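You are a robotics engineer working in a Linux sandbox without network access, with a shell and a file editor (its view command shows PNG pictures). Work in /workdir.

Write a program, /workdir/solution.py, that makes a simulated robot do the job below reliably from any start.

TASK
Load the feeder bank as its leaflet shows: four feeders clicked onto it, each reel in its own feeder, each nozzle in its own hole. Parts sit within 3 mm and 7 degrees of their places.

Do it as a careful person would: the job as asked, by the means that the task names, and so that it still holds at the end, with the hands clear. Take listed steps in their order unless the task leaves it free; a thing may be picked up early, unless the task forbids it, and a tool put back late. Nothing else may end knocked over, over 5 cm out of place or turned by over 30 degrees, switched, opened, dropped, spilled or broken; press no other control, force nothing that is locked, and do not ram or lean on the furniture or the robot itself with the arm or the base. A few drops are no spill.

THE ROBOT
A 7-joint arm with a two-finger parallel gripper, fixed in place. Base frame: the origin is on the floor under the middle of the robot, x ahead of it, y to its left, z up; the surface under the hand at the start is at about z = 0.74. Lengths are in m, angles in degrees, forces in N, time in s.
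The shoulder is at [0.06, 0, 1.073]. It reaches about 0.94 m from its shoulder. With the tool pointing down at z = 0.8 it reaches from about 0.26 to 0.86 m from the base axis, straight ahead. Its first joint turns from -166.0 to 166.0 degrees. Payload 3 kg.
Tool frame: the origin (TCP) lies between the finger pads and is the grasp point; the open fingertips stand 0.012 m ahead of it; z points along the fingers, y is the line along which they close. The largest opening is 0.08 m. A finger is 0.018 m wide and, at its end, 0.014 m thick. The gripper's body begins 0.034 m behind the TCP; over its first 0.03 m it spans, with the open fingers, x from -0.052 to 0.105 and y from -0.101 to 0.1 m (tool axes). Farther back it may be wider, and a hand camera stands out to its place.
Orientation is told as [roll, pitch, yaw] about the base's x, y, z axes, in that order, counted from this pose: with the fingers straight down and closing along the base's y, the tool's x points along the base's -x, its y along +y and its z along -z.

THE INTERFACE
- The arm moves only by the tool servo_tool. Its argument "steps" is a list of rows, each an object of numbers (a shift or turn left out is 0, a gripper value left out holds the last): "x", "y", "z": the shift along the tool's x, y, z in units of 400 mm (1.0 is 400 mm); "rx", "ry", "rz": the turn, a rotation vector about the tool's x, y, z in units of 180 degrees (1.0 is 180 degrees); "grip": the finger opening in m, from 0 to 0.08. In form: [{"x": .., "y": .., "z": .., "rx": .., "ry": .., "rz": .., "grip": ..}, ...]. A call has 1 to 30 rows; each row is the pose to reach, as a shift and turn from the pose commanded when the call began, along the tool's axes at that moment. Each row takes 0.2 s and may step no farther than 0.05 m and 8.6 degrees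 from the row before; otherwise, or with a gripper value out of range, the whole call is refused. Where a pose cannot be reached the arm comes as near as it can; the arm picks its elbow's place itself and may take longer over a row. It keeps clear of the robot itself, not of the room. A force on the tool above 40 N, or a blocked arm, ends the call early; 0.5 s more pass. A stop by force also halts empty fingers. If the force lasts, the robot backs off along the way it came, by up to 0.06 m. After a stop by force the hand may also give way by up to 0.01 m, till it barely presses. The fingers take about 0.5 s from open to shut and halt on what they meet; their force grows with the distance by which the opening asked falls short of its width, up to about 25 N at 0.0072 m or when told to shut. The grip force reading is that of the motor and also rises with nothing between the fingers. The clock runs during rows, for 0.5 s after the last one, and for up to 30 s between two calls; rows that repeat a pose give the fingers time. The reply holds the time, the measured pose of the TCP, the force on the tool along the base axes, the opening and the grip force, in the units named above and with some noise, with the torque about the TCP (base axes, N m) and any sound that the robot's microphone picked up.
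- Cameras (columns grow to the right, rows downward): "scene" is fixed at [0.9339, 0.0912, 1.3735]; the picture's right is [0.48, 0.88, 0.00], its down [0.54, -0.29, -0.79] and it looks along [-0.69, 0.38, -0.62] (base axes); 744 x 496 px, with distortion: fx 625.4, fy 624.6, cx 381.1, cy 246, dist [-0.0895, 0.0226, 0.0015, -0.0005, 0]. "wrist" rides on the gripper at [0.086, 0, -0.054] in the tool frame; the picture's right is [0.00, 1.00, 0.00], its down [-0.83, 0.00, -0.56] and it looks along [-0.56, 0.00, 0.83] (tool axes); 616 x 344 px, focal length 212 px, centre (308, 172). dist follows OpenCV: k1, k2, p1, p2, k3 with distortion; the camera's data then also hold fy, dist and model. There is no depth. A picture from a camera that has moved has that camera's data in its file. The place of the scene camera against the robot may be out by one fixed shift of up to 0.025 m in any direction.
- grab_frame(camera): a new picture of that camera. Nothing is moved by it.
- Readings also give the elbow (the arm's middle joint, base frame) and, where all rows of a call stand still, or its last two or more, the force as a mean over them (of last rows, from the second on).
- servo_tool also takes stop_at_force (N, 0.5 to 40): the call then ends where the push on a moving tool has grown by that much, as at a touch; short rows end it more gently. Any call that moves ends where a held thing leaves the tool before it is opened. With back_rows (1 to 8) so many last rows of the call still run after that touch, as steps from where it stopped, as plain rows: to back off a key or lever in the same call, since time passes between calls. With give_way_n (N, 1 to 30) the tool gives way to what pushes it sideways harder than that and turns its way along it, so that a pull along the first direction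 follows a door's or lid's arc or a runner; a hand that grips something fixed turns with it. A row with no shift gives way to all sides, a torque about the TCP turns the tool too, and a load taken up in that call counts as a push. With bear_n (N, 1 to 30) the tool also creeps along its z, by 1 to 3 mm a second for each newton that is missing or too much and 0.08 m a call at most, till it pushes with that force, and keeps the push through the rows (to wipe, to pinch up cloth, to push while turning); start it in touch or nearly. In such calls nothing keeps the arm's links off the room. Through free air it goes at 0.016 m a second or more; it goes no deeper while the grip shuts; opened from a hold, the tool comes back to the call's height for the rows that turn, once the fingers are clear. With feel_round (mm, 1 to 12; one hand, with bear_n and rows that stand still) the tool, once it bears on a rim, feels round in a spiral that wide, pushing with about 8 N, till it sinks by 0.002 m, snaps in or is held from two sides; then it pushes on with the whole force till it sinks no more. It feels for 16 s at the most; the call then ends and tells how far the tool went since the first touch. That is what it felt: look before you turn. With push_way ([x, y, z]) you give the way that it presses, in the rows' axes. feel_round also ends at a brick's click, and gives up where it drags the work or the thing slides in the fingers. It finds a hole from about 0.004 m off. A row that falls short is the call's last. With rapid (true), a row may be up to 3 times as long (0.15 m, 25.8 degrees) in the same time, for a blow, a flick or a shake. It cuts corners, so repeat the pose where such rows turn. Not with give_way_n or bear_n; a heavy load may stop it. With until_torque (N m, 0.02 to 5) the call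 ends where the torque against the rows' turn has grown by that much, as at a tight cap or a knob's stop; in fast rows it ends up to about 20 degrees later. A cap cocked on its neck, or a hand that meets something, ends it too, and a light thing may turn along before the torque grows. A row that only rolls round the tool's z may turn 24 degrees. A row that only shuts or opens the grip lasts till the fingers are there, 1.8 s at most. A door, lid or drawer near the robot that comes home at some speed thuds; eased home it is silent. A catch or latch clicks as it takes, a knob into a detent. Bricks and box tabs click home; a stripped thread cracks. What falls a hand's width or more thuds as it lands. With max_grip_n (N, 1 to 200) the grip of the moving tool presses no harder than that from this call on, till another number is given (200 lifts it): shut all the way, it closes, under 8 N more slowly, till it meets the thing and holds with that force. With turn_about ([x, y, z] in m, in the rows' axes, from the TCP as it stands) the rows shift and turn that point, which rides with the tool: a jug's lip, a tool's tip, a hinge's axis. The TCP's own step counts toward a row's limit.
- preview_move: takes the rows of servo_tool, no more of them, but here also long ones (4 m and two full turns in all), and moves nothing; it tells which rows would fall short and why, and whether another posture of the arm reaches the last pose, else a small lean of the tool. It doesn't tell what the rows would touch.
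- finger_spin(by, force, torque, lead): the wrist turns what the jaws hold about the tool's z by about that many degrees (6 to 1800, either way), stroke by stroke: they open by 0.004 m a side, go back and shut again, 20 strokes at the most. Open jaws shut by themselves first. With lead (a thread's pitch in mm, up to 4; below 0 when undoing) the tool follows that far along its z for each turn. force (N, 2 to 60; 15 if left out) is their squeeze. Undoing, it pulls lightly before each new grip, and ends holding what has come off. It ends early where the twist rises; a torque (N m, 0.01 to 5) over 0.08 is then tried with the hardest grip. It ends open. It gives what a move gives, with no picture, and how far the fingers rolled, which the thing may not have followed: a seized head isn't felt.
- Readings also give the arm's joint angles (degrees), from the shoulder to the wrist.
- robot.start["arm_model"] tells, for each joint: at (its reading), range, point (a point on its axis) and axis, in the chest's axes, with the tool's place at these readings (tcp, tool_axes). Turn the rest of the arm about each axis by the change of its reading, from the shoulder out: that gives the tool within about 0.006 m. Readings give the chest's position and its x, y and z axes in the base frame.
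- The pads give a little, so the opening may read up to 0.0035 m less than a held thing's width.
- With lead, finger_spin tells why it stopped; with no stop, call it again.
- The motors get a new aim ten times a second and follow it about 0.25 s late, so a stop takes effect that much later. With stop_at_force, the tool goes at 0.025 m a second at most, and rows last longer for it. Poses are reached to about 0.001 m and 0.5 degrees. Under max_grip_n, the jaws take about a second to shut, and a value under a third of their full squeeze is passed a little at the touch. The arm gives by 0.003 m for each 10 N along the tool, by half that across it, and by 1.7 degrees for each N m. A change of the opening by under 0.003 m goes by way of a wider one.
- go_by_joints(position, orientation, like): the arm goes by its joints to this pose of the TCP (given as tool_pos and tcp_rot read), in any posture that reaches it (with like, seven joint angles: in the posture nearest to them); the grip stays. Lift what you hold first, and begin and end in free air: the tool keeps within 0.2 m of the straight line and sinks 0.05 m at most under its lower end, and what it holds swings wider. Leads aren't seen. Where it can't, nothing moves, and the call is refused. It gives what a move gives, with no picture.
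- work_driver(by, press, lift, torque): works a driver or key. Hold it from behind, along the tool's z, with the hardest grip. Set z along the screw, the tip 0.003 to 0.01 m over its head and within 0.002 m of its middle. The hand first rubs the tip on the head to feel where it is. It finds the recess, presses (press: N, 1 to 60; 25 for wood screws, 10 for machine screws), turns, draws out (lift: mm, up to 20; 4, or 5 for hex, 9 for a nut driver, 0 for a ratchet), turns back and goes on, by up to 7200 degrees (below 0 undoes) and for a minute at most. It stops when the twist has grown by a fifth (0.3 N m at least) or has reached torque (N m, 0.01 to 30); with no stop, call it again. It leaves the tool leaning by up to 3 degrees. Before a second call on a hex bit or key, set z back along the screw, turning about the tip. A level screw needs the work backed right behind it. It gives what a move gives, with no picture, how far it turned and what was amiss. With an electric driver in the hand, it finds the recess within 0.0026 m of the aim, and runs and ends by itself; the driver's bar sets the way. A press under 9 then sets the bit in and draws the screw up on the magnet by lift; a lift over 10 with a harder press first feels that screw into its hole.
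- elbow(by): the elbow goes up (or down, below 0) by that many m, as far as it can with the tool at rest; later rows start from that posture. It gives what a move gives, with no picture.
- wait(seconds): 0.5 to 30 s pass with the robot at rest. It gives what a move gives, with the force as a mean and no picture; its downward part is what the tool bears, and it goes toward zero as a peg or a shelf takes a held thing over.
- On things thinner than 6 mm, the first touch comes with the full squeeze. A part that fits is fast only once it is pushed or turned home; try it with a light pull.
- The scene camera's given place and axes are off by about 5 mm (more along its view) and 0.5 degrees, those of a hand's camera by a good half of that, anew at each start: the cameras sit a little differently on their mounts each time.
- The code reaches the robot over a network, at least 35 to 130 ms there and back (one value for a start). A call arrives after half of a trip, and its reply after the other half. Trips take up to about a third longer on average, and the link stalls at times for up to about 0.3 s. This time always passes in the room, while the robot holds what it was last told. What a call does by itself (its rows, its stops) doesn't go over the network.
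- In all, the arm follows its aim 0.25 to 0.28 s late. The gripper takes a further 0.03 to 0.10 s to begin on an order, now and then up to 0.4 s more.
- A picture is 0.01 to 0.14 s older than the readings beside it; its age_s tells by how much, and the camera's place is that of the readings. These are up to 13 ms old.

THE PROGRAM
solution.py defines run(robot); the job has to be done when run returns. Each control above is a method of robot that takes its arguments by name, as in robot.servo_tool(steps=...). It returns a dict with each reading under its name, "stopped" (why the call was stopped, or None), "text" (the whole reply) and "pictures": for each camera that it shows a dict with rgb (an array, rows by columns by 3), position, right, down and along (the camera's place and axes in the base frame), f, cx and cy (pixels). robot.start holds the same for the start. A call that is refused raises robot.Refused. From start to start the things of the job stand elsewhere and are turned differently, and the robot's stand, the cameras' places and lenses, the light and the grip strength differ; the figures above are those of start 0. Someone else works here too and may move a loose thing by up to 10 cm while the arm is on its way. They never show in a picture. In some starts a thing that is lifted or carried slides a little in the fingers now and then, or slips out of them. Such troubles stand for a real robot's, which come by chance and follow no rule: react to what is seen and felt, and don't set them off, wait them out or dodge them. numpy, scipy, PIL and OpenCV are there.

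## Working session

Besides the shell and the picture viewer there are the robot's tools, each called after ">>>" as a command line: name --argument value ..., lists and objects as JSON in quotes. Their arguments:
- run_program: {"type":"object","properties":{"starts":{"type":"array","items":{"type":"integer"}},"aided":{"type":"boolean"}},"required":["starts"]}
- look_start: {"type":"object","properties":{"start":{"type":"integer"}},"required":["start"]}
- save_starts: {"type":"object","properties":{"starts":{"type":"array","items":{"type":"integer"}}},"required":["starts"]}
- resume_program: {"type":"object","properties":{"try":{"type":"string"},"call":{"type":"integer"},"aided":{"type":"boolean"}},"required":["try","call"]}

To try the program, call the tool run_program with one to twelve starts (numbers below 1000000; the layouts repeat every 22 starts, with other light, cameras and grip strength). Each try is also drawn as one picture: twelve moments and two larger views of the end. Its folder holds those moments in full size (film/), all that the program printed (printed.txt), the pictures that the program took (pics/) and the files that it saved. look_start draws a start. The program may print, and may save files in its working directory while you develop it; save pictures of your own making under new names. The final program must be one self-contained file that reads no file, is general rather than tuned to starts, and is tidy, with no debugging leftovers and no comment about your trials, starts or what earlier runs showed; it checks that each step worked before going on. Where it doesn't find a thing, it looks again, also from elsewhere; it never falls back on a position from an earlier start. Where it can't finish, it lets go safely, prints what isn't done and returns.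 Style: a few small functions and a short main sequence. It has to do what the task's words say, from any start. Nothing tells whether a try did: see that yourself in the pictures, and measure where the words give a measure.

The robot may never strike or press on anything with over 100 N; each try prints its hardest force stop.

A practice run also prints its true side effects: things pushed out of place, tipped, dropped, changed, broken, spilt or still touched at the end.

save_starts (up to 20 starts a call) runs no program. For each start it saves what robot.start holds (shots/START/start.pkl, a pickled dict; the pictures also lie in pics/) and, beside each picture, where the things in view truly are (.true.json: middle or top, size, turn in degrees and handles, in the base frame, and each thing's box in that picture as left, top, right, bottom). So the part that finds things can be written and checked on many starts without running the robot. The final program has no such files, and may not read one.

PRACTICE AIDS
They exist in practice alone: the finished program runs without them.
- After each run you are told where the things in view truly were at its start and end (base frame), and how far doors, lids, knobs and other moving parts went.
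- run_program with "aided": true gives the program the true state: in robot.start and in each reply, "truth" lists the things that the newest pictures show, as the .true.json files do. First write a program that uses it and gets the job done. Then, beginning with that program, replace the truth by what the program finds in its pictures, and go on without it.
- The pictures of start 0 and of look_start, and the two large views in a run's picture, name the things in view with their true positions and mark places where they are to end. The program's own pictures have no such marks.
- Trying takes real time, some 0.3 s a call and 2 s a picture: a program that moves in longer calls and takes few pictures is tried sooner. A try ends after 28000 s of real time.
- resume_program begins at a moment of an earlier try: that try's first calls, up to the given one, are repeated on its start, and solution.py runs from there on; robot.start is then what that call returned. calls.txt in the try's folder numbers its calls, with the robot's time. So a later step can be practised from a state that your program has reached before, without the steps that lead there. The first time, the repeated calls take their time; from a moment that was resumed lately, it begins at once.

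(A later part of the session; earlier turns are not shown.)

```bash
cd /workdir && cat dev/shapes.py dev/see.py
```

```text
# marks: convex parts, each with the channel that shows its outline; boxes: its bulk; rests: how it can lie on a level
Shape = namedtuple("Shape", "marks boxes rests")


def block(x, y, z):
    return np.array(list(itertools.product(x, y, z)), float) * MM


def disc(radius, z, x=0, y=0):
    rim = radius * np.exp(1j * np.radians(np.arange(0, 360, 10)))
    return np.array([(x + p.real, y + p.imag, height) for height in z for p in rim]) * MM


def slab(width, depth, height):
    size = (-width / 2, width / 2), (-depth / 2, depth / 2), (-height, 0)
    return Shape([("grey", block(*size)), ("dark", block(*size))], [box(*size)], [shift(z=height * MM)])


def reel(colour):
    return Shape([(colour, apply(turn(y=90), disc(50, flange))) for flange in ((-5.5, -4.5), (4.5, 5.5))],
                 [box((-5.5, 5.5), (-10, 10), (-10, 10))]
                 + [turn(x=angle) @ box((-5.5, 5.5), (-47, 47), (-20, 20)) for angle in range(0, 180, 45)],
                 [shift(z=0.051), shift(z=0.0055) @ turn(y=90)])


def nozzle(colour):
    return Shape([(colour, disc(7.8, (10, 18))), ("light", disc(4, (31,))), ("dark", np.r_[disc(1, (0,)), disc(3, (10,))])],
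                 [box((-7, 7), (-7, 7), (10, 18)), box((-4, 4), (-4, 4), (6, 32)), box((-2, 2), (-2, 2), (0, 6))],
                 [np.eye(4), shift(z=0.008) @ turn(x=98) @ shift(z=-0.014)])


LANES = (-54, -18, 18, 54)
SIDES = (-1, 1)
LEAN = turn(x=-28.4)
SHAPES = {
    "bank": Shape([("grey", block((-78, 78), (-95, 95), (0,)))]
                  + [("dark", disc(radius, (0,), x, -79)) for x in (-24, 24) for radius in (7.8, 2.8)]
                  + [("dark", disc(radius, (0,), x, y)) for x in LANES for radius, y in ((2.6, -42), (1.8, 58))],
                  [box((-78, 78), (-95, 95), (-22, 0))], [shift(z=0.022)]),
    "leaflet": Shape([("white", apply(LEAN, block((-210, 210), (0,), (0, 297))))],
                     [LEAN @ box((-210, 210), (0, 4), (0, 297)), LEAN @ box((-210, 210), (0, 90), (0, 220))], [np.eye(4)]),
    "feeder stand": slab(140, 170, 13),
    "reel stand": slab(136, 186, 23),
    "feeder": Shape([("light", block((-4.5, 4.5), (-71.2, -41), (46,)))]
                    + [("dark", block((side * 8.4,), (-75, -32.7), (12.5, 45.5))) for side in SIDES]
                    + [("grey", block((side * 9,), (-74.5, 76), (0, 44.5))) for side in SIDES]
                    + [("light", block((side * 7.3, side * 9.2), (-33, 76), (43.5,))) for side in SIDES],
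                    [box((-9, 9), (-75, 76), (0, 44)), box((-8.5, 8.5), (-76, -33), (12, 46))]
                    + [box((-2.5, 2.5), (y - 2.5, y + 2.5), (-8, 0)) for y in (-55, 45)],
                    [shift(z=0.076) @ turn(x=-90) @ shift(z=-0.022)]
                    + [shift(z=0.009) @ turn(y=side * 90) @ shift(z=-0.022) for side in SIDES]),
    **{colour + " reel": reel(colour) for colour in ("blue", "red", "yellow", "white")},
    **{colour + " nozzle": nozzle(colour) for colour in ("green", "orange")},
}


PLACES = ([("feeder", shift(x * MM, 0.013)) for x in (-18, 18, -54, 54)]
          + [(colour + " reel", shift(x * MM, 0.0345, 0.062))
             for colour, x in (("white", -18), ("blue", -54), ("yellow", 54), ("red", 18))]
          + [(colour + " nozzle", shift(x * MM, -0.079, -0.010)) for colour, x in (("green", -24), ("orange", 24))])


def on_its_side(shape, pose):
    return shape is SHAPES["feeder"] and abs(pose[2, 0]) > 0.7


def marks(shape, pose):
    """The shape's marks in a pose. A feeder's metal side shows bright only while it faces up."""
    found = shape.marks
    if on_its_side(shape, pose):
        side = (9 * np.sign(pose[2, 0]),)
        found = found[1:5] + [("light", block(side, (-32, 76), (0, 44.5))), ("light", block(side, (-74.5, -32), (0, 12)))]
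    return [(channel, apply(pose, corners)) for channel, corners in found]


class Thing:
    def __init__(self, name, pose):
        self.name, self.kind, self.shape, self.pose = name, name.split()[-1], SHAPES[name], pose
        self.support = self.in_view = 0

    def boxes(self, pose=None):
        return [(self.pose if pose is None else pose) @ part for part in self.shape.boxes]

    def middle(self):
        return self.boxes()[0][:3, 3]


MAT = np.array([0.665, 0.935, 0.79])
HUES = {"red": (20, 12, 0.15), "orange": (57, 8, 0.2), "yellow": (78, 7, 0.25), "green": (168, 12, 0.38),
        "blue": (255, 20, 0.1)}
CHROMA = np.array([1 + 0.5j, -1 + 0.5j, -1j])


def mat_colour(rgb):
    """The colour of the green mat in this light; None if little of it shows."""
    green = np.abs(np.log(rgb + 8.0) @ CHROMA + 0.33) < 0.2
    return np.median(rgb[green], 0) if green.mean() > 0.03 else None


def channels(rgb, mat):
    """Brightness and how much each pixel looks like each colour, with the mat as the reference."""
    log = np.log(cv2.GaussianBlur(rgb.astype("f4"), (0, 0), 0.5) * (MAT / mat) + 0.065)
    light, chroma = log.mean(-1) / 0.35, log @ CHROMA
    found = {"light": light, "dark": -light, "grey": np.clip(1.15 - np.abs(chroma) / 0.27, 0, 1),
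             "mat": np.clip(2 - np.abs(chroma + 0.33) / 0.06, 0, 1),
             "white": np.clip(1.6 - np.abs(chroma - 0.02 - 0.1j) / 0.06, 0, 1) * np.clip(light + 2.5, 0, 1)}
    for name, (hue, width, least) in HUES.items():
        off = np.abs(np.angle(chroma * np.exp(-1j * np.radians(hue)), deg=True))
        found[name] = np.clip((np.abs(chroma) - least) / 0.3, 0, 1) * np.clip(2 - off / width, 0, 1)
    return {name: image.astype("f4") for name, image in found.items()}


class View:
    """A picture from the hand's camera, blank where the hand is in the way."""

    def __init__(self, picture, hand, opening, mount, mat):
        self.hand, self.pose, self.focal = hand, hand @ mount, picture["f"]
        self.centre = np.array([picture["cx"], picture["cy"]]) - 0.5
        self.images = channels(picture["rgb"], mat)
        blank = np.zeros(picture["rgb"].shape[:2], "u1")
        for part in fingers(opening):
            corners = self.project(apply(hand @ part, block(*[(-1000, 1000)] * 3)))
            cv2.fillConvexPoly(blank, cv2.convexHull(corners.astype("i4")), 1)
        blank[-24:] = 1
        for image in self.images.values():
            image[cv2.dilate(blank, np.ones((9, 9))) > 0] = np.nan

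    def project(self, points):
        local = apply(inv(self.pose), points)
        return (self.focal * local[..., :2] / np.maximum(local[..., 2:], 0.005) + self.centre).astype("f4")

    def sample(self, channel, points):
        return cv2.remap(self.images[channel], self.project(points), None, cv2.INTER_LINEAR, borderValue=np.nan)

    def flatten(self, channel, cells, size):
        """The channel on a plane, given as the matrix that takes (column, row, 1) to a point in the room."""
        lens = np.c_[np.eye(3, 2) * self.focal, [*self.centre, 1]]
        return cv2.warpPerspective(self.images[channel], lens @ inv(self.pose)[:3] @ cells, (size, size),
                                   flags=cv2.INTER_LINEAR | cv2.WARP_INVERSE_MAP, borderValue=np.nan)


def hidden(points, eye, boxes):
    """Which points lie behind one of the boxes."""
    boxes = np.array(boxes)
    back = inv(boxes)
    reach = np.maximum(1 - 1.2 * MM / np.linalg.norm(boxes[:, :3, :3], axis=1), 0.1)[:, None]
    start = points @ back[:, :3, :3].swapaxes(1, 2) + back[:, None, :3, 3]
    way = (eye - points) @ back[:, :3, :3].swapaxes(1, 2) + 1e-12
    ends = np.sort([(-reach - start) / way, (reach - start) / way], axis=0)
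    return (np.maximum(ends[0].max(-1), 0) < np.minimum(ends[1].min(-1), 1)).any(0)


def outline(corners, eye, spacing):
    """Points along a convex part's outline as seen from the eye, and the way inward at each."""
    rays = corners - eye
    frame = np.linalg.svd(rays.mean(0)[None])[2]
    flat = rays @ frame[1:].T / np.abs(rays @ frame[:1].T)
    ring = corners[cv2.convexHull(flat.astype("f4"), returnPoints=False)[:, 0]]
    sides = np.roll(ring, -1, 0) - ring
    lengths = np.linalg.norm(sides, axis=1)
    count = int(np.clip(lengths.sum() / spacing, 8, 60))
    along = np.interp((np.arange(count) + 0.5) / count * lengths.sum(), np.r_[0, lengths.cumsum()], range(len(ring) + 1))
    side = along.astype(int)
    points = ring[side] + sides[side] * (along % 1)[:, None]
    inward = np.cross(sides[side], points - eye)
    inward *= np.sign(((corners.mean(0) - points) * inward).sum(1, keepdims=True) + 1e-18)
    return points, inward / np.linalg.norm(inward, axis=1, keepdims=True)


def edges(thing, view, others, reach):
    """Rows of: a point of the outline, the way inward, how far that way the picture has the edge, its strength."""
    eye, rows, steps = view.pose[:3, 3], [], np.linspace(-1, 1, 21)
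    for channel, corners in marks(thing.shape, thing.pose):
        points, inward = outline(corners, eye, 3 * MM)
        pixel = np.linalg.norm(points - eye, axis=1) / view.focal
        span = np.maximum(reach, 2.5 * pixel)
        line = points[:, None] + inward[:, None] * (span[:, None] * steps)[..., None]
        tap = (inward * np.maximum(pixel, reach / 5)[:, None])[:, None]
        rise = view.sample(channel, line + tap) - view.sample(channel, line - tap)
        weight = np.nan_to_num(np.maximum(rise, 0) + 1e-6) * (1 - 0.6 * steps ** 2)
        near = np.abs(steps - steps[weight.argmax(1), None]) < 0.35
        peak = np.nan_to_num(np.maximum(rise, 0) + 1e-6) ** 2 * near
        offset = span * (peak @ steps) / (peak.sum(1) + 1e-20)
        strength = np.clip(np.where(near, rise, -1).max(1) / 0.7, 0, 1)
        rows.append(np.c_[points, inward, offset, strength, pixel][np.isfinite(rise[:, 7:14]).all(1)])
    rows = np.concatenate(rows)
    rows[:, 7] = np.nan_to_num(rows[:, 7])
    return rows[~hidden(rows[:, :3], eye, thing.boxes() + others)]


def nudge(step):
    return shift(*step[:3]) @ turn(*np.degrees(step[3:]))


FLAT = (20, 20, 0.3, 0.1, 0.1, 15)
FREE = (20, 20, 5, 5, 5, 15)


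def fit(thing, views, others, spread=FLAT, reach=8, mount_spread=(0,) * 6, frame=np.eye(4)):
    """Moves the thing onto its edges in the views, and returns the share of its outline that they confirm.

    The spreads (mm, degrees) tell how far the thing, along the frame's axes, and the camera's mount may be off.
    """
    scale = np.r_[spread, mount_spread] * np.tile(np.repeat([MM, np.radians(1)], 3), 2)
    middle = shift(*thing.middle() - frame[:3, 3]) @ frame
    start, mount, state = thing.pose, inv(views[0].hand) @ views[0].pose, np.zeros(12)
    for span in np.geomspace(reach, 1.5, 5) * MM:
        rows = [edges(thing, view, others, span) for view in views]
        slopes = []
        for view, seen in zip(views, rows):
            points, inward, axes = seen[:, :3], seen[:, 3:6], view.pose[:3, :3]
            slopes.append(np.c_[inward @ frame[:3, :3], np.cross(points - thing.middle(), inward) @ frame[:3, :3],
                                -inward @ axes, -np.cross(points - view.pose[:3, 3], inward) @ axes])
        offset, strength, pixel = np.concatenate(rows)[:, 6:].T
        slopes, step = np.concatenate(slopes) * scale, np.zeros(12)
        for noise in np.geomspace(np.maximum(span, pixel), np.maximum(span / 4, pixel / 2), 5):
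            weight = strength ** 2 / (1 + ((offset - slopes @ step) / noise) ** 2) ** 2 / (2 * noise) ** 2
            step = np.linalg.solve(slopes.T * weight @ slopes + np.eye(12), slopes.T @ (weight * offset) - state)
        state += step
        thing.pose = middle @ nudge((state * scale)[:6]) @ inv(middle) @ start
        for view in views:
            view.pose = view.hand @ mount @ nudge((state * scale)[6:])
    close = np.abs(offset - slopes @ step) < np.maximum(pixel, MM)
    thing.support, thing.in_view = (strength * close).sum() / (len(offset) + 15), len(offset)
    return thing.support


class Map:
    """The views laid over one another on level planes round a point of the table."""

    CELL = 3 * MM
    MARGIN = 84

    def __init__(self, views, centre, radius):
        self.views, self.planes, self.size = views, {}, int(2 * radius / self.CELL)
        self.corner = np.array([centre[0] - radius, centre[1] - radius, TABLE])
        self.reachable = np.hypot(*np.indices((self.size,) * 2) * self.CELL + self.corner[:2, None, None]) < 1.0

    def plane(self, channel, level):
        if (channel, level) not in self.planes:
            origin = self.corner + np.array([-self.MARGIN, -self.MARGIN, level]) * self.CELL
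            cells = np.c_[[0, self.CELL, 0, 0], [self.CELL, 0, 0, 0], [*origin, 1]]
            layers = np.array([view.flatten(channel, cells, self.size + 2 * self.MARGIN) for view in self.views])
            self.planes[channel, level] = np.nansum(layers, 0) / np.maximum(np.isfinite(layers).sum(0, "f4"), 1)
        return self.planes[channel, level]

    def window(self, channel, i, j, level):
        i, j = i + self.MARGIN, j + self.MARGIN
        return self.plane(channel, level)[i:i + self.size, j:j + self.size]

    def guesses(self, shape, rest, count, others):
        """The likeliest poses, clear of the other boxes, of a shape that rests in a given way."""
        names, pairs = [], []
        for eye in np.array([(0, 0, 4), (2, 1, 3), (-1, 2, 3), (-2, -1, 3), (1, -2, 3)]) * 0.1:
            for channel, corners in marks(shape, rest):
                points, inward = outline(corners, eye, 20 * MM)
                depth = np.minimum(((corners.mean(0) - points) * inward).sum(1, keepdims=True), 3.5 * MM)
                seen = ~hidden(points, eye, [rest @ part for part in shape.boxes]) & (points[:, 2] < 0.12)
                pairs += list(np.stack([points + depth * inward, points - 3.5 * MM * inward], 1)[seen])
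                names += [channel] * seen.sum()
        pairs, found = np.array(pairs), []
        chosen = np.linspace(0, len(names) - 1, 100).astype(int)
        for yaw in np.linspace(0, 360, int(np.abs(pairs[..., :2]).max() / MM) // 4 * 4, endpoint=False):
            cells = np.round(apply(turn(z=yaw), pairs) / self.CELL).astype(int).tolist()
            score = sum(np.minimum(self.window(names[k], *cells[k][0]) - self.window(names[k], *cells[k][1]), 0.7)
                        for k in chosen)
            peaks = np.argwhere((score == cv2.dilate(score, np.ones((7, 7)))) & self.reachable)
            for i, j in peaks[np.argsort(-score[tuple(peaks.T)])[:3 * count]]:
                found.append((score[i, j], shift(*self.corner + [i * self.CELL, j * self.CELL, 0]) @ turn(z=yaw) @ rest))
        kept = []
        for _, pose in sorted(found, key=lambda entry: -entry[0]):
            if len(kept) < count and not any(alike(pose, other, 0.015, 25) for other in kept):
                if gaps([pose @ shape.boxes[0]], others + [TABLE_TOP])[0] > -8:
                    kept.append(pose)
        return kept


def alike(pose, other, distance, angle):
    move = inv(pose) @ other
    return np.linalg.norm(move[:3, 3]) < distance and np.trace(move) - 2 > 2 * np.cos(np.radians(angle))
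```

```bash
cd /workdir && cat dev/scene.py
```

```text
STOCK = {"bank": 1, "leaflet": 1, "feeder stand": 1, "reel stand": 1, **Counter(name for name, _ in PLACES)}
SURE = {"bank": 0.45, "leaflet": 0.35, "stand": 0.44, "feeder": 0.38, "reel": 0.42, "nozzle": 0.42}
SLOTS = {"feeder": ("feeder stand", shift()), "reel": ("reel stand", shift(y=0.031, z=0.03))}
RING = [(0.52, -25, 0), (0.52, 0, 0), (0.52, 25, 0), (0.74, 18, 180), (0.74, 0, 180), (0.74, -18, 180)]
MOUNT = (5, 5, 8, 0.5, 0.5, 0.5)
UNSEEN = shift(z=TABLE) @ box((-1500, 1500), (-1500, 1500), (0, 280))


def overhead(radius, bearing, yaw=0):
    return turn(z=bearing) @ shift(radius, 0, TABLE + 0.33) @ turn(z=yaw) @ DOWN


def sure(thing):
    """The share of its outline that has to show for a thing to count as found."""
    return 0.52 if on_its_side(thing.shape, thing.pose) else SURE[thing.kind]


class Scene:
    """The things on the table, as the hand's camera has shown them."""

    def __init__(self, arm):
        self.arm, self.things, self.views = arm, [], []
        self.bank = self.map = self.mat = None
        self.calibrated = False
        picture = arm.robot.start["pictures"]["wrist"]
        camera = shift(*picture["position"])
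        camera[:3, :3] = np.transpose([picture[axis] for axis in ("right", "down", "along")])
        self.mount = inv(arm.pose) @ camera

    def named(self, name):
        return [thing for thing in self.things if thing.name == name]

    def bulk(self, *but):
        return [part for thing in self.things if thing not in but for part in thing.boxes()]

    def cores(self):
        return [thing.boxes()[0] for thing in self.things] + [TABLE_TOP]

    def snap(self):
        picture = self.arm.robot.grab_frame(camera="wrist")["pictures"]["wrist"]
        if self.mat is None:
            self.mat = mat_colour(picture["rgb"])
        return View(picture, self.arm.pose, self.arm.opening, self.mount, MAT * 150 if self.mat is None else self.mat)

    def look_from(self, poses, obstacles):
        """Views from those of the poses that the hand can get to."""
        for pose in poses:
            if self.arm.chain.solve(pose) is not None and gaps([pose @ part for part in HAND], obstacles).min() > 30:
                self.arm.travel(pose, obstacles)
                yield self.snap()

    def sweep(self):
        """Looks along the table, outward from the hand's bearing, until the bank shows."""
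        bearing, shape = heading(self.arm.pose[:3, 3]), SHAPES["bank"]
        poses = [overhead(radius, bearing + offset) for radius in (0.58, 0.74) for offset in (0, -35, 35, -70, 70)]
        for view in self.look_from(poses, [UNSEEN]):
            for guess in Map([view], self.arm.pose[:2, 3], 0.33).guesses(shape, shape.rests[0], 3, [TABLE_TOP]):
                bank = Thing("bank", guess)
                if fit(bank, [view], [], (20, 20, 10, 0.5, 0.5, 15)) > sure(bank):
                    return Thing("bank", level(bank.pose, shape.rests[0]))
        raise Trouble("the bank is not to be seen")

    def calibrate(self):
        """Works out how the camera sits on the hand: from the bank seen from afar, then from close by."""
        fit(self.bank, self.views, [], FLAT, 10, MOUNT)
        self.find("leaflet", [])
        poses = [shift(*self.bank.pose[:3, 3]) @ turn(z=heading(self.bank.middle()) + yaw) @ turn(y=pitch) @ DOWN
                 @ shift(z=-0.18) for yaw, pitch in ((180, 0), (90, 30), (-90, 30), (0, 30))]
        obstacles = self.bulk() + [shift(z=-0.13 if self.things else 0) @ UNSEEN]
        self.views += itertools.islice(self.look_from(poses, obstacles), 3)
        for reach in (6, 3):
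            self.calibrated = fit(self.bank, self.views, [], FLAT, reach, MOUNT) > 0.6
        if not self.calibrated:
            self.bank, self.things = None, []
            raise Trouble("the views of the bank do not agree")
        self.mount = inv(self.views[0].hand) @ self.views[0].pose
        self.map = Map(self.views, self.bank.pose[:2, 3], 0.46)

    def slots(self, name):
        """The poses in which the bank and the stands would hold a part."""
        poses = [self.bank.pose @ place for part, place in PLACES if part == name]
        stand, place = SLOTS.get(name.split()[-1], (None, None))
        return poses + [holder.pose @ turn(z=yaw) @ shift(x * MM) @ place
                        for holder in self.named(stand) for yaw in (0, 180) for x in (-51, -17, 17, 51)]

    def accept(self, name, poses, spread, stale, doubt=1.0):
        """Takes in the best of these poses that the views bear out."""
        candidates = [Thing(name, pose) for pose in poses if name in self.missing()]
        for thing in candidates:
            fit(thing, self.views, self.bulk() + stale, spread)
        for thing in sorted(candidates, key=lambda thing: -thing.support / sure(thing)):
            shown = thing.support > doubt * sure(thing) and thing.in_view > 20 * len(thing.shape.marks)
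            if shown and gaps(thing.boxes()[:1], self.cores())[0] > -4 and name in self.missing():
                self.things.append(thing)

    def find(self, name, before):
        """Looks for the things of one name: in the slots, where they were, then on the table and on the bank."""
        shape, part = SHAPES[name], name in dict(PLACES)
        spread, former = FREE if part else FLAT, [thing.pose for thing in before if thing.name == name]
        stale = [bulk for thing in before if thing.name != name and not self.named(thing.name) for bulk in thing.boxes()]
        self.accept(name, self.slots(name), FLAT, stale, 0.8)
        self.accept(name, former, spread, stale, 1.25)
        for height in (0, 0.022) if part else (0,):
            if name in self.missing():
                guesses = [self.map.guesses(shape, shift(z=height) @ rest, 2 if name == "leaflet" else 6, self.cores())
                           for rest in shape.rests]
                self.accept(name, sum(guesses, former), spread, stale)

    def missing(self):
        return [name for name, count in STOCK.items() if len(self.named(name)) < count]

    def survey(self):
        """Finds all things afresh, and looks again from elsewhere while any is missing."""
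        self.arm.grip(0.08)
        self.bank = self.bank or self.sweep()
        before, self.things, self.views = self.things or [self.bank], [], []
        for twist in (0, 70, -70):
            poses = [overhead(radius, heading(self.bank.middle()) + offset, yaw + twist) for radius, offset, yaw in RING]
            self.views += self.look_from(poses, [UNSEEN])
            self.map = Map(self.views, self.bank.pose[:2, 3], 0.46)
            if not self.calibrated:
                self.calibrate()
            for name in self.missing():
                self.find(name, before)
                self.bank = (self.named("bank") or [self.bank])[0]
            if not self.missing():
                return

    def confirm(self, thing, view, slack=0.005):
        """Fits a thing anew in a close view, which has to show it about where it was thought to be."""
        seen = Thing(thing.name, thing.pose)
        fit(seen, [view], self.bulk(thing), (3, 3, 0.3, 0.1, 0.1, 3), 5)
        if seen.in_view < 12:
            return thing.pose
        if seen.support < 0.65 * sure(thing) or np.linalg.norm(seen.middle() - thing.middle()) > slack:
            raise Trouble(f"the {thing.name} is not where it should be")
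        return seen.pose

    def free_spots(self, thing):
        """The roomiest points on the mat within easy reach, each with a cost."""
        mat = (self.map.window("mat", 0, 0, 0) > 0.5).astype("u1")
        room = cv2.distanceTransform(mat, cv2.DIST_L2, 5) * Map.CELL / MM
        cells = np.argwhere(room[::10, ::10] > 25) * 10
        points = self.map.corner + np.c_[cells, 0 * cells[:, 0]] * Map.CELL
        apart = gaps([shift(*point) @ box((-1, 1), (-1, 1), (0, 150)) for point in points], self.bulk(thing), 200)
        costs = 60 / np.clip(np.minimum(apart, room[tuple(cells.T)]), 1, 120) + 60 / np.clip(apart, 1, 200)
        costs += 30 * (np.hypot(*points.T[:2]) - 0.58) ** 2
        spots = []
        for k in np.argsort(costs):
            if all(np.linalg.norm(points[k] - other) > 0.05 for _, other in spots):
                spots.append((costs[k], points[k]))
        return spots[:8]
```

```bash
cd /workdir && cat dev/plan.py
```

```text
@dataclasses.dataclass
class Grasp:
    """The tool's pose in a thing's frame, the thing's width there, and how unwelcome this hold is."""

    pose: np.ndarray
    width: float
    cost: float


Move = namedtuple("Move", "cost thing grasp goal")
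BACK = 0.06
HOVER = 0.05
FLIPS = (90, -90)


def across(y, z, lean, flip):
    """The tool's pose where it grips across a thing's x axis, at y and z (mm)."""
    return shift(0, y * MM, z * MM) @ turn(x=lean) @ turn(z=flip) @ DOWN


def dip(lean):
    """How far (mm) a leaning fingertip reaches below the TCP."""
    return 13 * np.cos(np.radians(lean)) + 9 * np.sin(np.radians(abs(lean)))


def usable(name, grasps):
    return [grasp for grasp in grasps
            if gaps([grasp.pose @ part for part in HAND + fingers(grasp.width + 3 * MM)], SHAPES[name].boxes).min() > 0.3]


GRASPS = {
    "feeder": usable("feeder", [
        Grasp(across(y, z, lean, flip), 0.018, abs(y + 5) / 30 + abs(lean) / 30 + abs(z - 41) / 15 + (flip < 0) / 3)
        for y, z, lean, flip in itertools.product((-45, -25, -5, 15), (45, 41), (-30, -15, 0, 15, 30, 45), FLIPS)] + [
        Grasp(shift(z=0.0225) @ turn(y=90 * side) @ across(y, dip(lean) + lift - 9, lean, flip), 0.045,
              abs(y + 36) / 30 + abs(lean - 25) / 60 + lift / 4)
        for side, y, lean, lift, flip
        in itertools.product(SIDES, (-67, -36, -15, 10, 35, 62), (-15, 5, 18, 30), (1.5, 6, 10), FLIPS)]),
    "reel": [Grasp(turn(x=lean) @ across(0, 41, 0, flip), 0.011, abs(lean) / 30)
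             for lean in range(-45, 46, 15) for flip in FLIPS],
    "nozzle": [Grasp(turn(z=spin) @ across(-lean / 7, 21 + dip(lean), lean, flip), 0.008, lean / 25)
               for spin in range(0, 360, 15) for lean, flip in [(0, 90), *itertools.product((20, 40), FLIPS)]],
}
PRESSES = [Grasp(across(y, top + 5 + dip(lean), lean, flip), 0, top / 40 + abs(lean) / 20)
           for y, top in ((-5, 42), (21.5, 112)) for lean in (0, -15, 15, -30, 30) for flip in FLIPS]
FALLEN, PROPPED = (Grasp(across(0, 14, -tilt, 90) @ shift(-0.002, 0, -0.008), 0.0155, 0) for tilt in (98, 35))


def play(hand, width, others):
    """The room (m) that each open finger can leave to the thing while it keeps about as much to the others."""
    room = 0
    for spare, share in ((0.25, 1), (3.2, 1.8), (7, 4), (13, 7)):
        if gaps([hand @ part for part in fingers(width + 2 * spare * MM)], others).min() < 0:
            break
        room = share * MM
    return room


def effort(chain, pose, grasp, others):
    """How awkward it is to hold a thing at this pose; endless where the hand does not fit or cannot reach."""
    hand, solid = pose @ grasp.pose, others + [TABLE_TOP]
    if gaps([hand @ part for part in fingers(grasp.width)], [TABLE_TOP]).min() < 0.3:
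        return np.inf
    body = gaps([hand @ shift(z=-back) @ part for back in (0, BACK) for part in HAND], solid).min()
    room = body > 3 and play(hand, grasp.width, others)
    joints = chain.solve(hand) if room else None
    backed = chain.solve(shift(z=0.02) @ hand @ shift(z=-BACK), joints) if joints is not None else None
    if backed is None:
        return np.inf
    wrist = gaps([chain.forearm(joints)] + [hand @ part for part in HAND[-2:]], solid, 60).min()
    if wrist < 12:
        return np.inf
    return MM / room + 10 / min(body, 30) + 30 / min(wrist, 60) - 0.97 + max(chain.strain(joints), chain.strain(backed))


def plan(scene, thing, goals, limit=12, grasps=None):
    """The cheapest move of a thing to one of the goals, which are (cost, pose); None if none is under the limit."""
    chain, others, best = scene.arm.chain, scene.bulk(thing), None
    goals = sorted(goals, key=lambda goal: goal[0])
    for grasp in sorted(grasps or GRASPS[thing.kind], key=lambda grasp: grasp.cost):
        if not goals or grasp.cost + goals[0][0] > limit:
            break
        eye = (thing.pose @ grasp.pose @ shift(z=-BACK) @ scene.mount)[:3, 3]
        pick_cost = grasp.cost + effort(chain, thing.pose, grasp, others) + hidden(thing.middle()[None], eye, others)[0]
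        for goal_cost, goal in goals:
            if pick_cost + goal_cost < limit:
                cost = pick_cost + goal_cost + effort(chain, goal, grasp, others)
                if cost < limit:
                    best, limit = Move(cost, thing, grasp, goal), cost - 0.15
    return best


def seats(scene, thing, place):
    """The poses in which a part fills its place; a reel is to keep its face and its turn where it can."""
    goal = scene.bank.pose @ place
    if thing.kind == "nozzle":
        return [(0, goal @ turn(z=spin)) for spin in range(0, 360, 15)]
    if thing.kind == "reel":
        facing = goal @ turn(z=180 * (thing.pose[:3, 0] @ goal[:3, 0] < 0))
        return [(flip / 60 + abs(roll) / 5, facing @ turn(z=flip) @ turn(x=roll))
                for flip in (0, 180) for roll in (0, -15, 15, -30, 30)]
    return [(0, goal)]


def stopovers(scene, thing, rest, onward):
    """Poses on free mat in which a part can wait, costed by how well it can be taken on to the onward goals."""
    chain, others = scene.arm.chain, scene.bulk(thing)
    grasps = [grasp for grasp in GRASPS[thing.kind]
              if gaps([shift(z=TABLE) @ rest @ grasp.pose @ part for part in HAND], [TABLE_TOP]).min() > 10]
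    costs = [(grasp.cost + effort(chain, goal, grasp, others), grasp) for grasp in grasps for _, goal in onward[:1]]
    best = [entry for entry in sorted(costs, key=lambda entry: entry[0]) if entry[0] < np.inf][:3]
    goals = []
    for (spot_cost, spot), yaw in itertools.product(scene.free_spots(thing), range(0, 360, 30)):
        pose = shift(*spot) @ turn(z=yaw) @ rest
        if gaps(thing.boxes(pose), others).min() > 20:
            goals.append((spot_cost + min((effort(chain, pose, grasp, others) + cost - best[0][0] for cost, grasp in best),
                                          default=0), pose))
    return goals


def ledges(scene):
    """Poses beside the reel stand in which a lying nozzle's stem overhangs the stand's edge."""
    return [(0, stand.pose @ turn(z=yaw) @ shift(x, half + 0.0105, -0.016) @ SHAPES["green nozzle"].rests[1])
            for stand in scene.named("reel stand") for yaw, half in ((0, 0.093), (90, 0.068), (180, 0.093), (270, 0.068))
            for x in (0, -0.05, 0.05)]


def detour(scene, thing, place):
    """A move that leaves the part upright on free mat, or failing that lying there as it lies now."""
    rests = thing.shape.rests
    for rest in (rests[0], max(rests, key=lambda rest: rest[2, :3] @ thing.pose[2, :3])):
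        move = plan(scene, thing, stopovers(scene, thing, rest, seats(scene, thing, place)))
        if move:
            return move
    return None
```

```bash
cd /workdir && cat dev/job.py
```

```text
def enter(arm, hand, way):
    """Creeps along a way in to a pose, and tries a little to either side where it meets something."""
    for side in (0, 1, -1, 2, -2):
        aim = hand @ shift(y=side * MM)
        arm.jump(shift(*-way) @ aim)
        if arm.creep(aim):
            return
        arm.creep(shift(*-way) @ aim, 0.04)
    raise Trouble("the way in is blocked")


def pick(scene, thing, grasp):
    arm = scene.arm
    opening = grasp.width + 2 * play(thing.pose @ grasp.pose, grasp.width, scene.bulk(thing))
    arm.grip(opening)
    arm.travel(thing.pose @ grasp.pose @ shift(z=-BACK), scene.bulk())
    thing.pose = scene.confirm(thing, scene.snap())
    hand = thing.pose @ grasp.pose
    enter(arm, hand, hand[:3, 2] * 0.03)
    arm.grip(0)
    if not 0.85 * grasp.width < arm.opening < grasp.width + 3 * MM:
        arm.grip(opening)
        raise Trouble(f"the fingers have not closed on the {thing.name}")
    arm.held, arm.grasp, arm.origin = thing, grasp, thing.pose
    arm.slide([0, 0, 0.03])


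def regard(scene, view):
    """Corrects the grasp if the view shows that the held thing has shifted in the fingers."""
    arm, seen = scene.arm, Thing(scene.arm.held.name, scene.arm.held.pose)
    if seen.kind != "reel":
        fit(seen, [view], [], (6, 0.5, 6, 0.3, 8, 0.3), 10, frame=arm.pose)
        if seen.support > 0.55 and not alike(seen.pose, arm.held.pose, 0.0025, 2):
            arm.grasp = dataclasses.replace(arm.grasp, pose=inv(seen.pose) @ arm.pose)


def bring(scene, goal):
    """Carries the held thing over a goal, checks the grasp, and gives the view from there."""
    arm = scene.arm
    arm.travel(shift(z=HOVER) @ goal @ arm.grasp.pose, scene.bulk(arm.held))
    view = scene.snap()
    regard(scene, view)
    arm.jump(shift(z=HOVER) @ goal @ arm.grasp.pose)
    return view


def lower(arm, goal):
    """Lowers the held thing until it rests at the goal."""
    enter(arm, shift(z=0.012) @ goal @ arm.grasp.pose, np.array([0, 0, 0.012 - HOVER]))
    arm.bear(3, 0.022)


def insert(arm, goal):
    """Brings the held thing's pins or tip home in their holes, and feels for the holes where it misses them."""
    hand, force = goal @ arm.grasp.pose, 8 if arm.held.kind == "feeder" else 3
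    for offset in (0, 4, -4):
        aim = shift(*np.cross(hand[:3, 1], [0, 0, offset * MM])) @ hand
        arm.creep(shift(z=0.02) @ aim, 0.015)
        if arm.creep(shift(z=0.004) @ aim, 0.004):
            arm.bear(force, 0.014)
        if (arm.pose - hand)[2, 3] > 0.0035:
            arm.feel()
            arm.bear(force, 0.014)
        if (arm.pose - hand)[2, 3] < 0.0035:
            return
        arm.slide([0, 0, 0.012])
    raise Trouble(f"the {arm.held.name} does not go in")


def release(scene, load):
    """Opens the fingers while they still push down a little, and backs off."""
    arm, thing = scene.arm, scene.arm.held
    arm.ease(load)
    arm.grip(0, 5)
    arm.held = None
    arm.grip(arm.grasp.width + 2 * max(play(arm.pose, arm.grasp.width, scene.bulk(thing)), 1.6 * MM))
    arm.creep(arm.pose @ shift(z=-0.024), 0.008)
    arm.creep(arm.pose @ shift(z=0.024 - BACK), 0.04)


def put_down(scene, goal):
    thing = scene.arm.held
    bring(scene, goal)
    lower(scene.arm, goal)
    release(scene, 1)
    thing.pose = shift(*(thing.pose - goal)[:2, 3]) @ goal
    thing.pose = scene.confirm(thing, scene.snap())


def set_aside(scene, move):
    pick(scene, move.thing, move.grasp)
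    put_down(scene, move.goal)


def prop_up(scene, move):
    """Lets an edge turn a fallen nozzle in the lightly shut fingers, far enough for the hand to stand it up."""
    arm, thing = scene.arm, move.thing
    pick(scene, thing, move.grasp)
    bring(scene, move.goal)
    arm.creep(shift(z=0.02) @ move.goal @ arm.grasp.pose, 0.015)
    arm.grip(0, 4)
    arm.creep(move.goal @ arm.grasp.pose, 0.004)
    arm.grip(0)
    arm.grasp = PROPPED
    arm.creep(shift(z=0.04) @ arm.pose @ shift(-0.01), 0.02)
    move = plan(scene, thing, stopovers(scene, thing, np.eye(4), []), grasps=[PROPPED])
    if not move:
        raise Trouble(f"there is no room to stand the {thing.name} up")
    put_down(scene, move.goal)


def mount(scene, move):
    arm, thing = scene.arm, move.thing
    pick(scene, thing, move.grasp)
    scene.confirm(scene.bank, bring(scene, move.goal), 0.003)
    (lower if thing.kind == "reel" else insert)(arm, move.goal)
    release(scene, 5 if thing.kind == "feeder" else 1)
    thing.pose = move.goal
    scene.confirm(thing, scene.snap(), 0.004)


def attempt(action, scene, move):
    """Carries out a move; a grasp that leads to trouble is less likely to be chosen again."""
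    move.grasp.cost += 0.6
    action(scene, move)
    move.grasp.cost -= 0.6


def seated(scene):
    """The parts that sit in their places, by the number of the place."""
    return {index: thing for index, (name, place) in enumerate(PLACES) for thing in scene.named(name)
            if np.linalg.norm((scene.bank.pose @ place - thing.pose)[:3, 3]) < 0.005}


def advance(scene, parts, place):
    """Mounts one of the parts, or else stands one up or moves it to free ground; tells whether any could be moved."""
    direct = [move for thing in parts if (move := plan(scene, thing, seats(scene, thing, place)))]
    if direct:
        attempt(mount, scene, min(direct, key=lambda move: move.cost))
        return True
    for thing in parts:
        fallen = thing.kind == "nozzle" and thing.pose[2, 2] < 0.5
        move = plan(scene, thing, ledges(scene), grasps=[FALLEN]) if fallen else detour(scene, thing, place)
        if move:
            attempt(prop_up if fallen else set_aside, scene, move)
            return True
    return False


def fill(scene, index):
    """Fills one place, with a fallen part rather than a standing one."""
    name, place = PLACES[index]
    for _ in range(4):
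        loose = [thing for thing in scene.named(name) if thing not in seated(scene).values()]
        if not (advance(scene, [thing for thing in loose if thing.pose[2, 2] < 0.9], place)
                or advance(scene, [thing for thing in loose if thing.pose[2, 2] >= 0.9], place)):
            break
        if index in seated(scene):
            return
    raise Trouble(f"no {name} can be taken to its place")


def secure(scene):
    """Once all feeders are on the bank, presses on one after the other until all have been heard to click in."""
    arm, feeders = scene.arm, [thing for thing in seated(scene).values() if thing.kind == "feeder"]
    for force, feeder in itertools.product((6, 12), feeders):
        if arm.clicks < len(feeders) == STOCK["feeder"] and (move := plan(scene, feeder, [(0, feeder.pose)], grasps=PRESSES)):
            hand = feeder.pose @ move.grasp.pose
            arm.grip(0)
            arm.travel(hand @ shift(z=-0.03), scene.bulk())
            arm.creep(hand, 0.01)
            arm.bear(force, 0.015)
            arm.creep(hand @ shift(z=-0.04), 0.02)
    if arm.clicks < len(feeders) == STOCK["feeder"]:
        print("A feeder was pressed home but not heard to click.")
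        arm.clicks = len(feeders)


def free_nozzles(scene):
    """Moves aside any nozzle that the loaded bank would make hard to get at."""
    later = copy.copy(scene)
    later.things = [thing for thing in scene.things if thing.kind not in ("feeder", "reel")]
    later.things += [Thing(name, scene.bank.pose @ place) for name, place in PLACES if "nozzle" not in name]
    for name, place in PLACES:
        for thing in scene.named(name) if "nozzle" in name else []:
            now = thing not in seated(scene).values() and plan(scene, thing, [(0, thing.pose)])
            if now and not plan(later, thing, [(0, thing.pose)], now.cost + 3) and (move := detour(scene, thing, place)):
                attempt(set_aside, scene, move)


def let_go(scene):
    """Puts back what is in the hand and backs away."""
    arm = scene.arm
    with contextlib.suppress(Trouble, arm.robot.Refused):
        if arm.held:
            arm.slide([0, 0, 0.02])
            bring(scene, arm.origin)
            lower(arm, arm.origin)
    with contextlib.suppress(Trouble, arm.robot.Refused):
        if arm.held:
            arm.slide([0, 0, -0.06], 0.002, stop_at_force=3)
            release(scene, 1)
    arm.held = None
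    with contextlib.suppress(Trouble, arm.robot.Refused):
        arm.slide([0, 0, 0.05])
        arm.travel(overhead(0.55, heading(arm.pose[:3, 3])), scene.bulk() or [UNSEEN])


def run(robot):
    scene, troubles = Scene(Arm(robot)), Counter()
    while troubles.total() < 12 and max(troubles.values(), default=0) < 3:
        try:
            scene.survey()
            secure(scene)
            if len(seated(scene)) == len(PLACES):
                break
            free_nozzles(scene)
            for index in range(len(PLACES)):
                if index not in seated(scene):
                    fill(scene, index)
                    secure(scene)
            troubles["a part does not stay in place"] += 1
        except (Trouble, robot.Refused) as trouble:
            print(f"Looking again: {trouble}.")
            troubles[str(trouble), len(seated(scene))] += 1
            let_go(scene)
    undone = [name for index, (name, _) in enumerate(PLACES) if index not in seated(scene)]
    print("Not in place: " + ", ".join(undone) + "." if undone else "The bank is loaded.")
```

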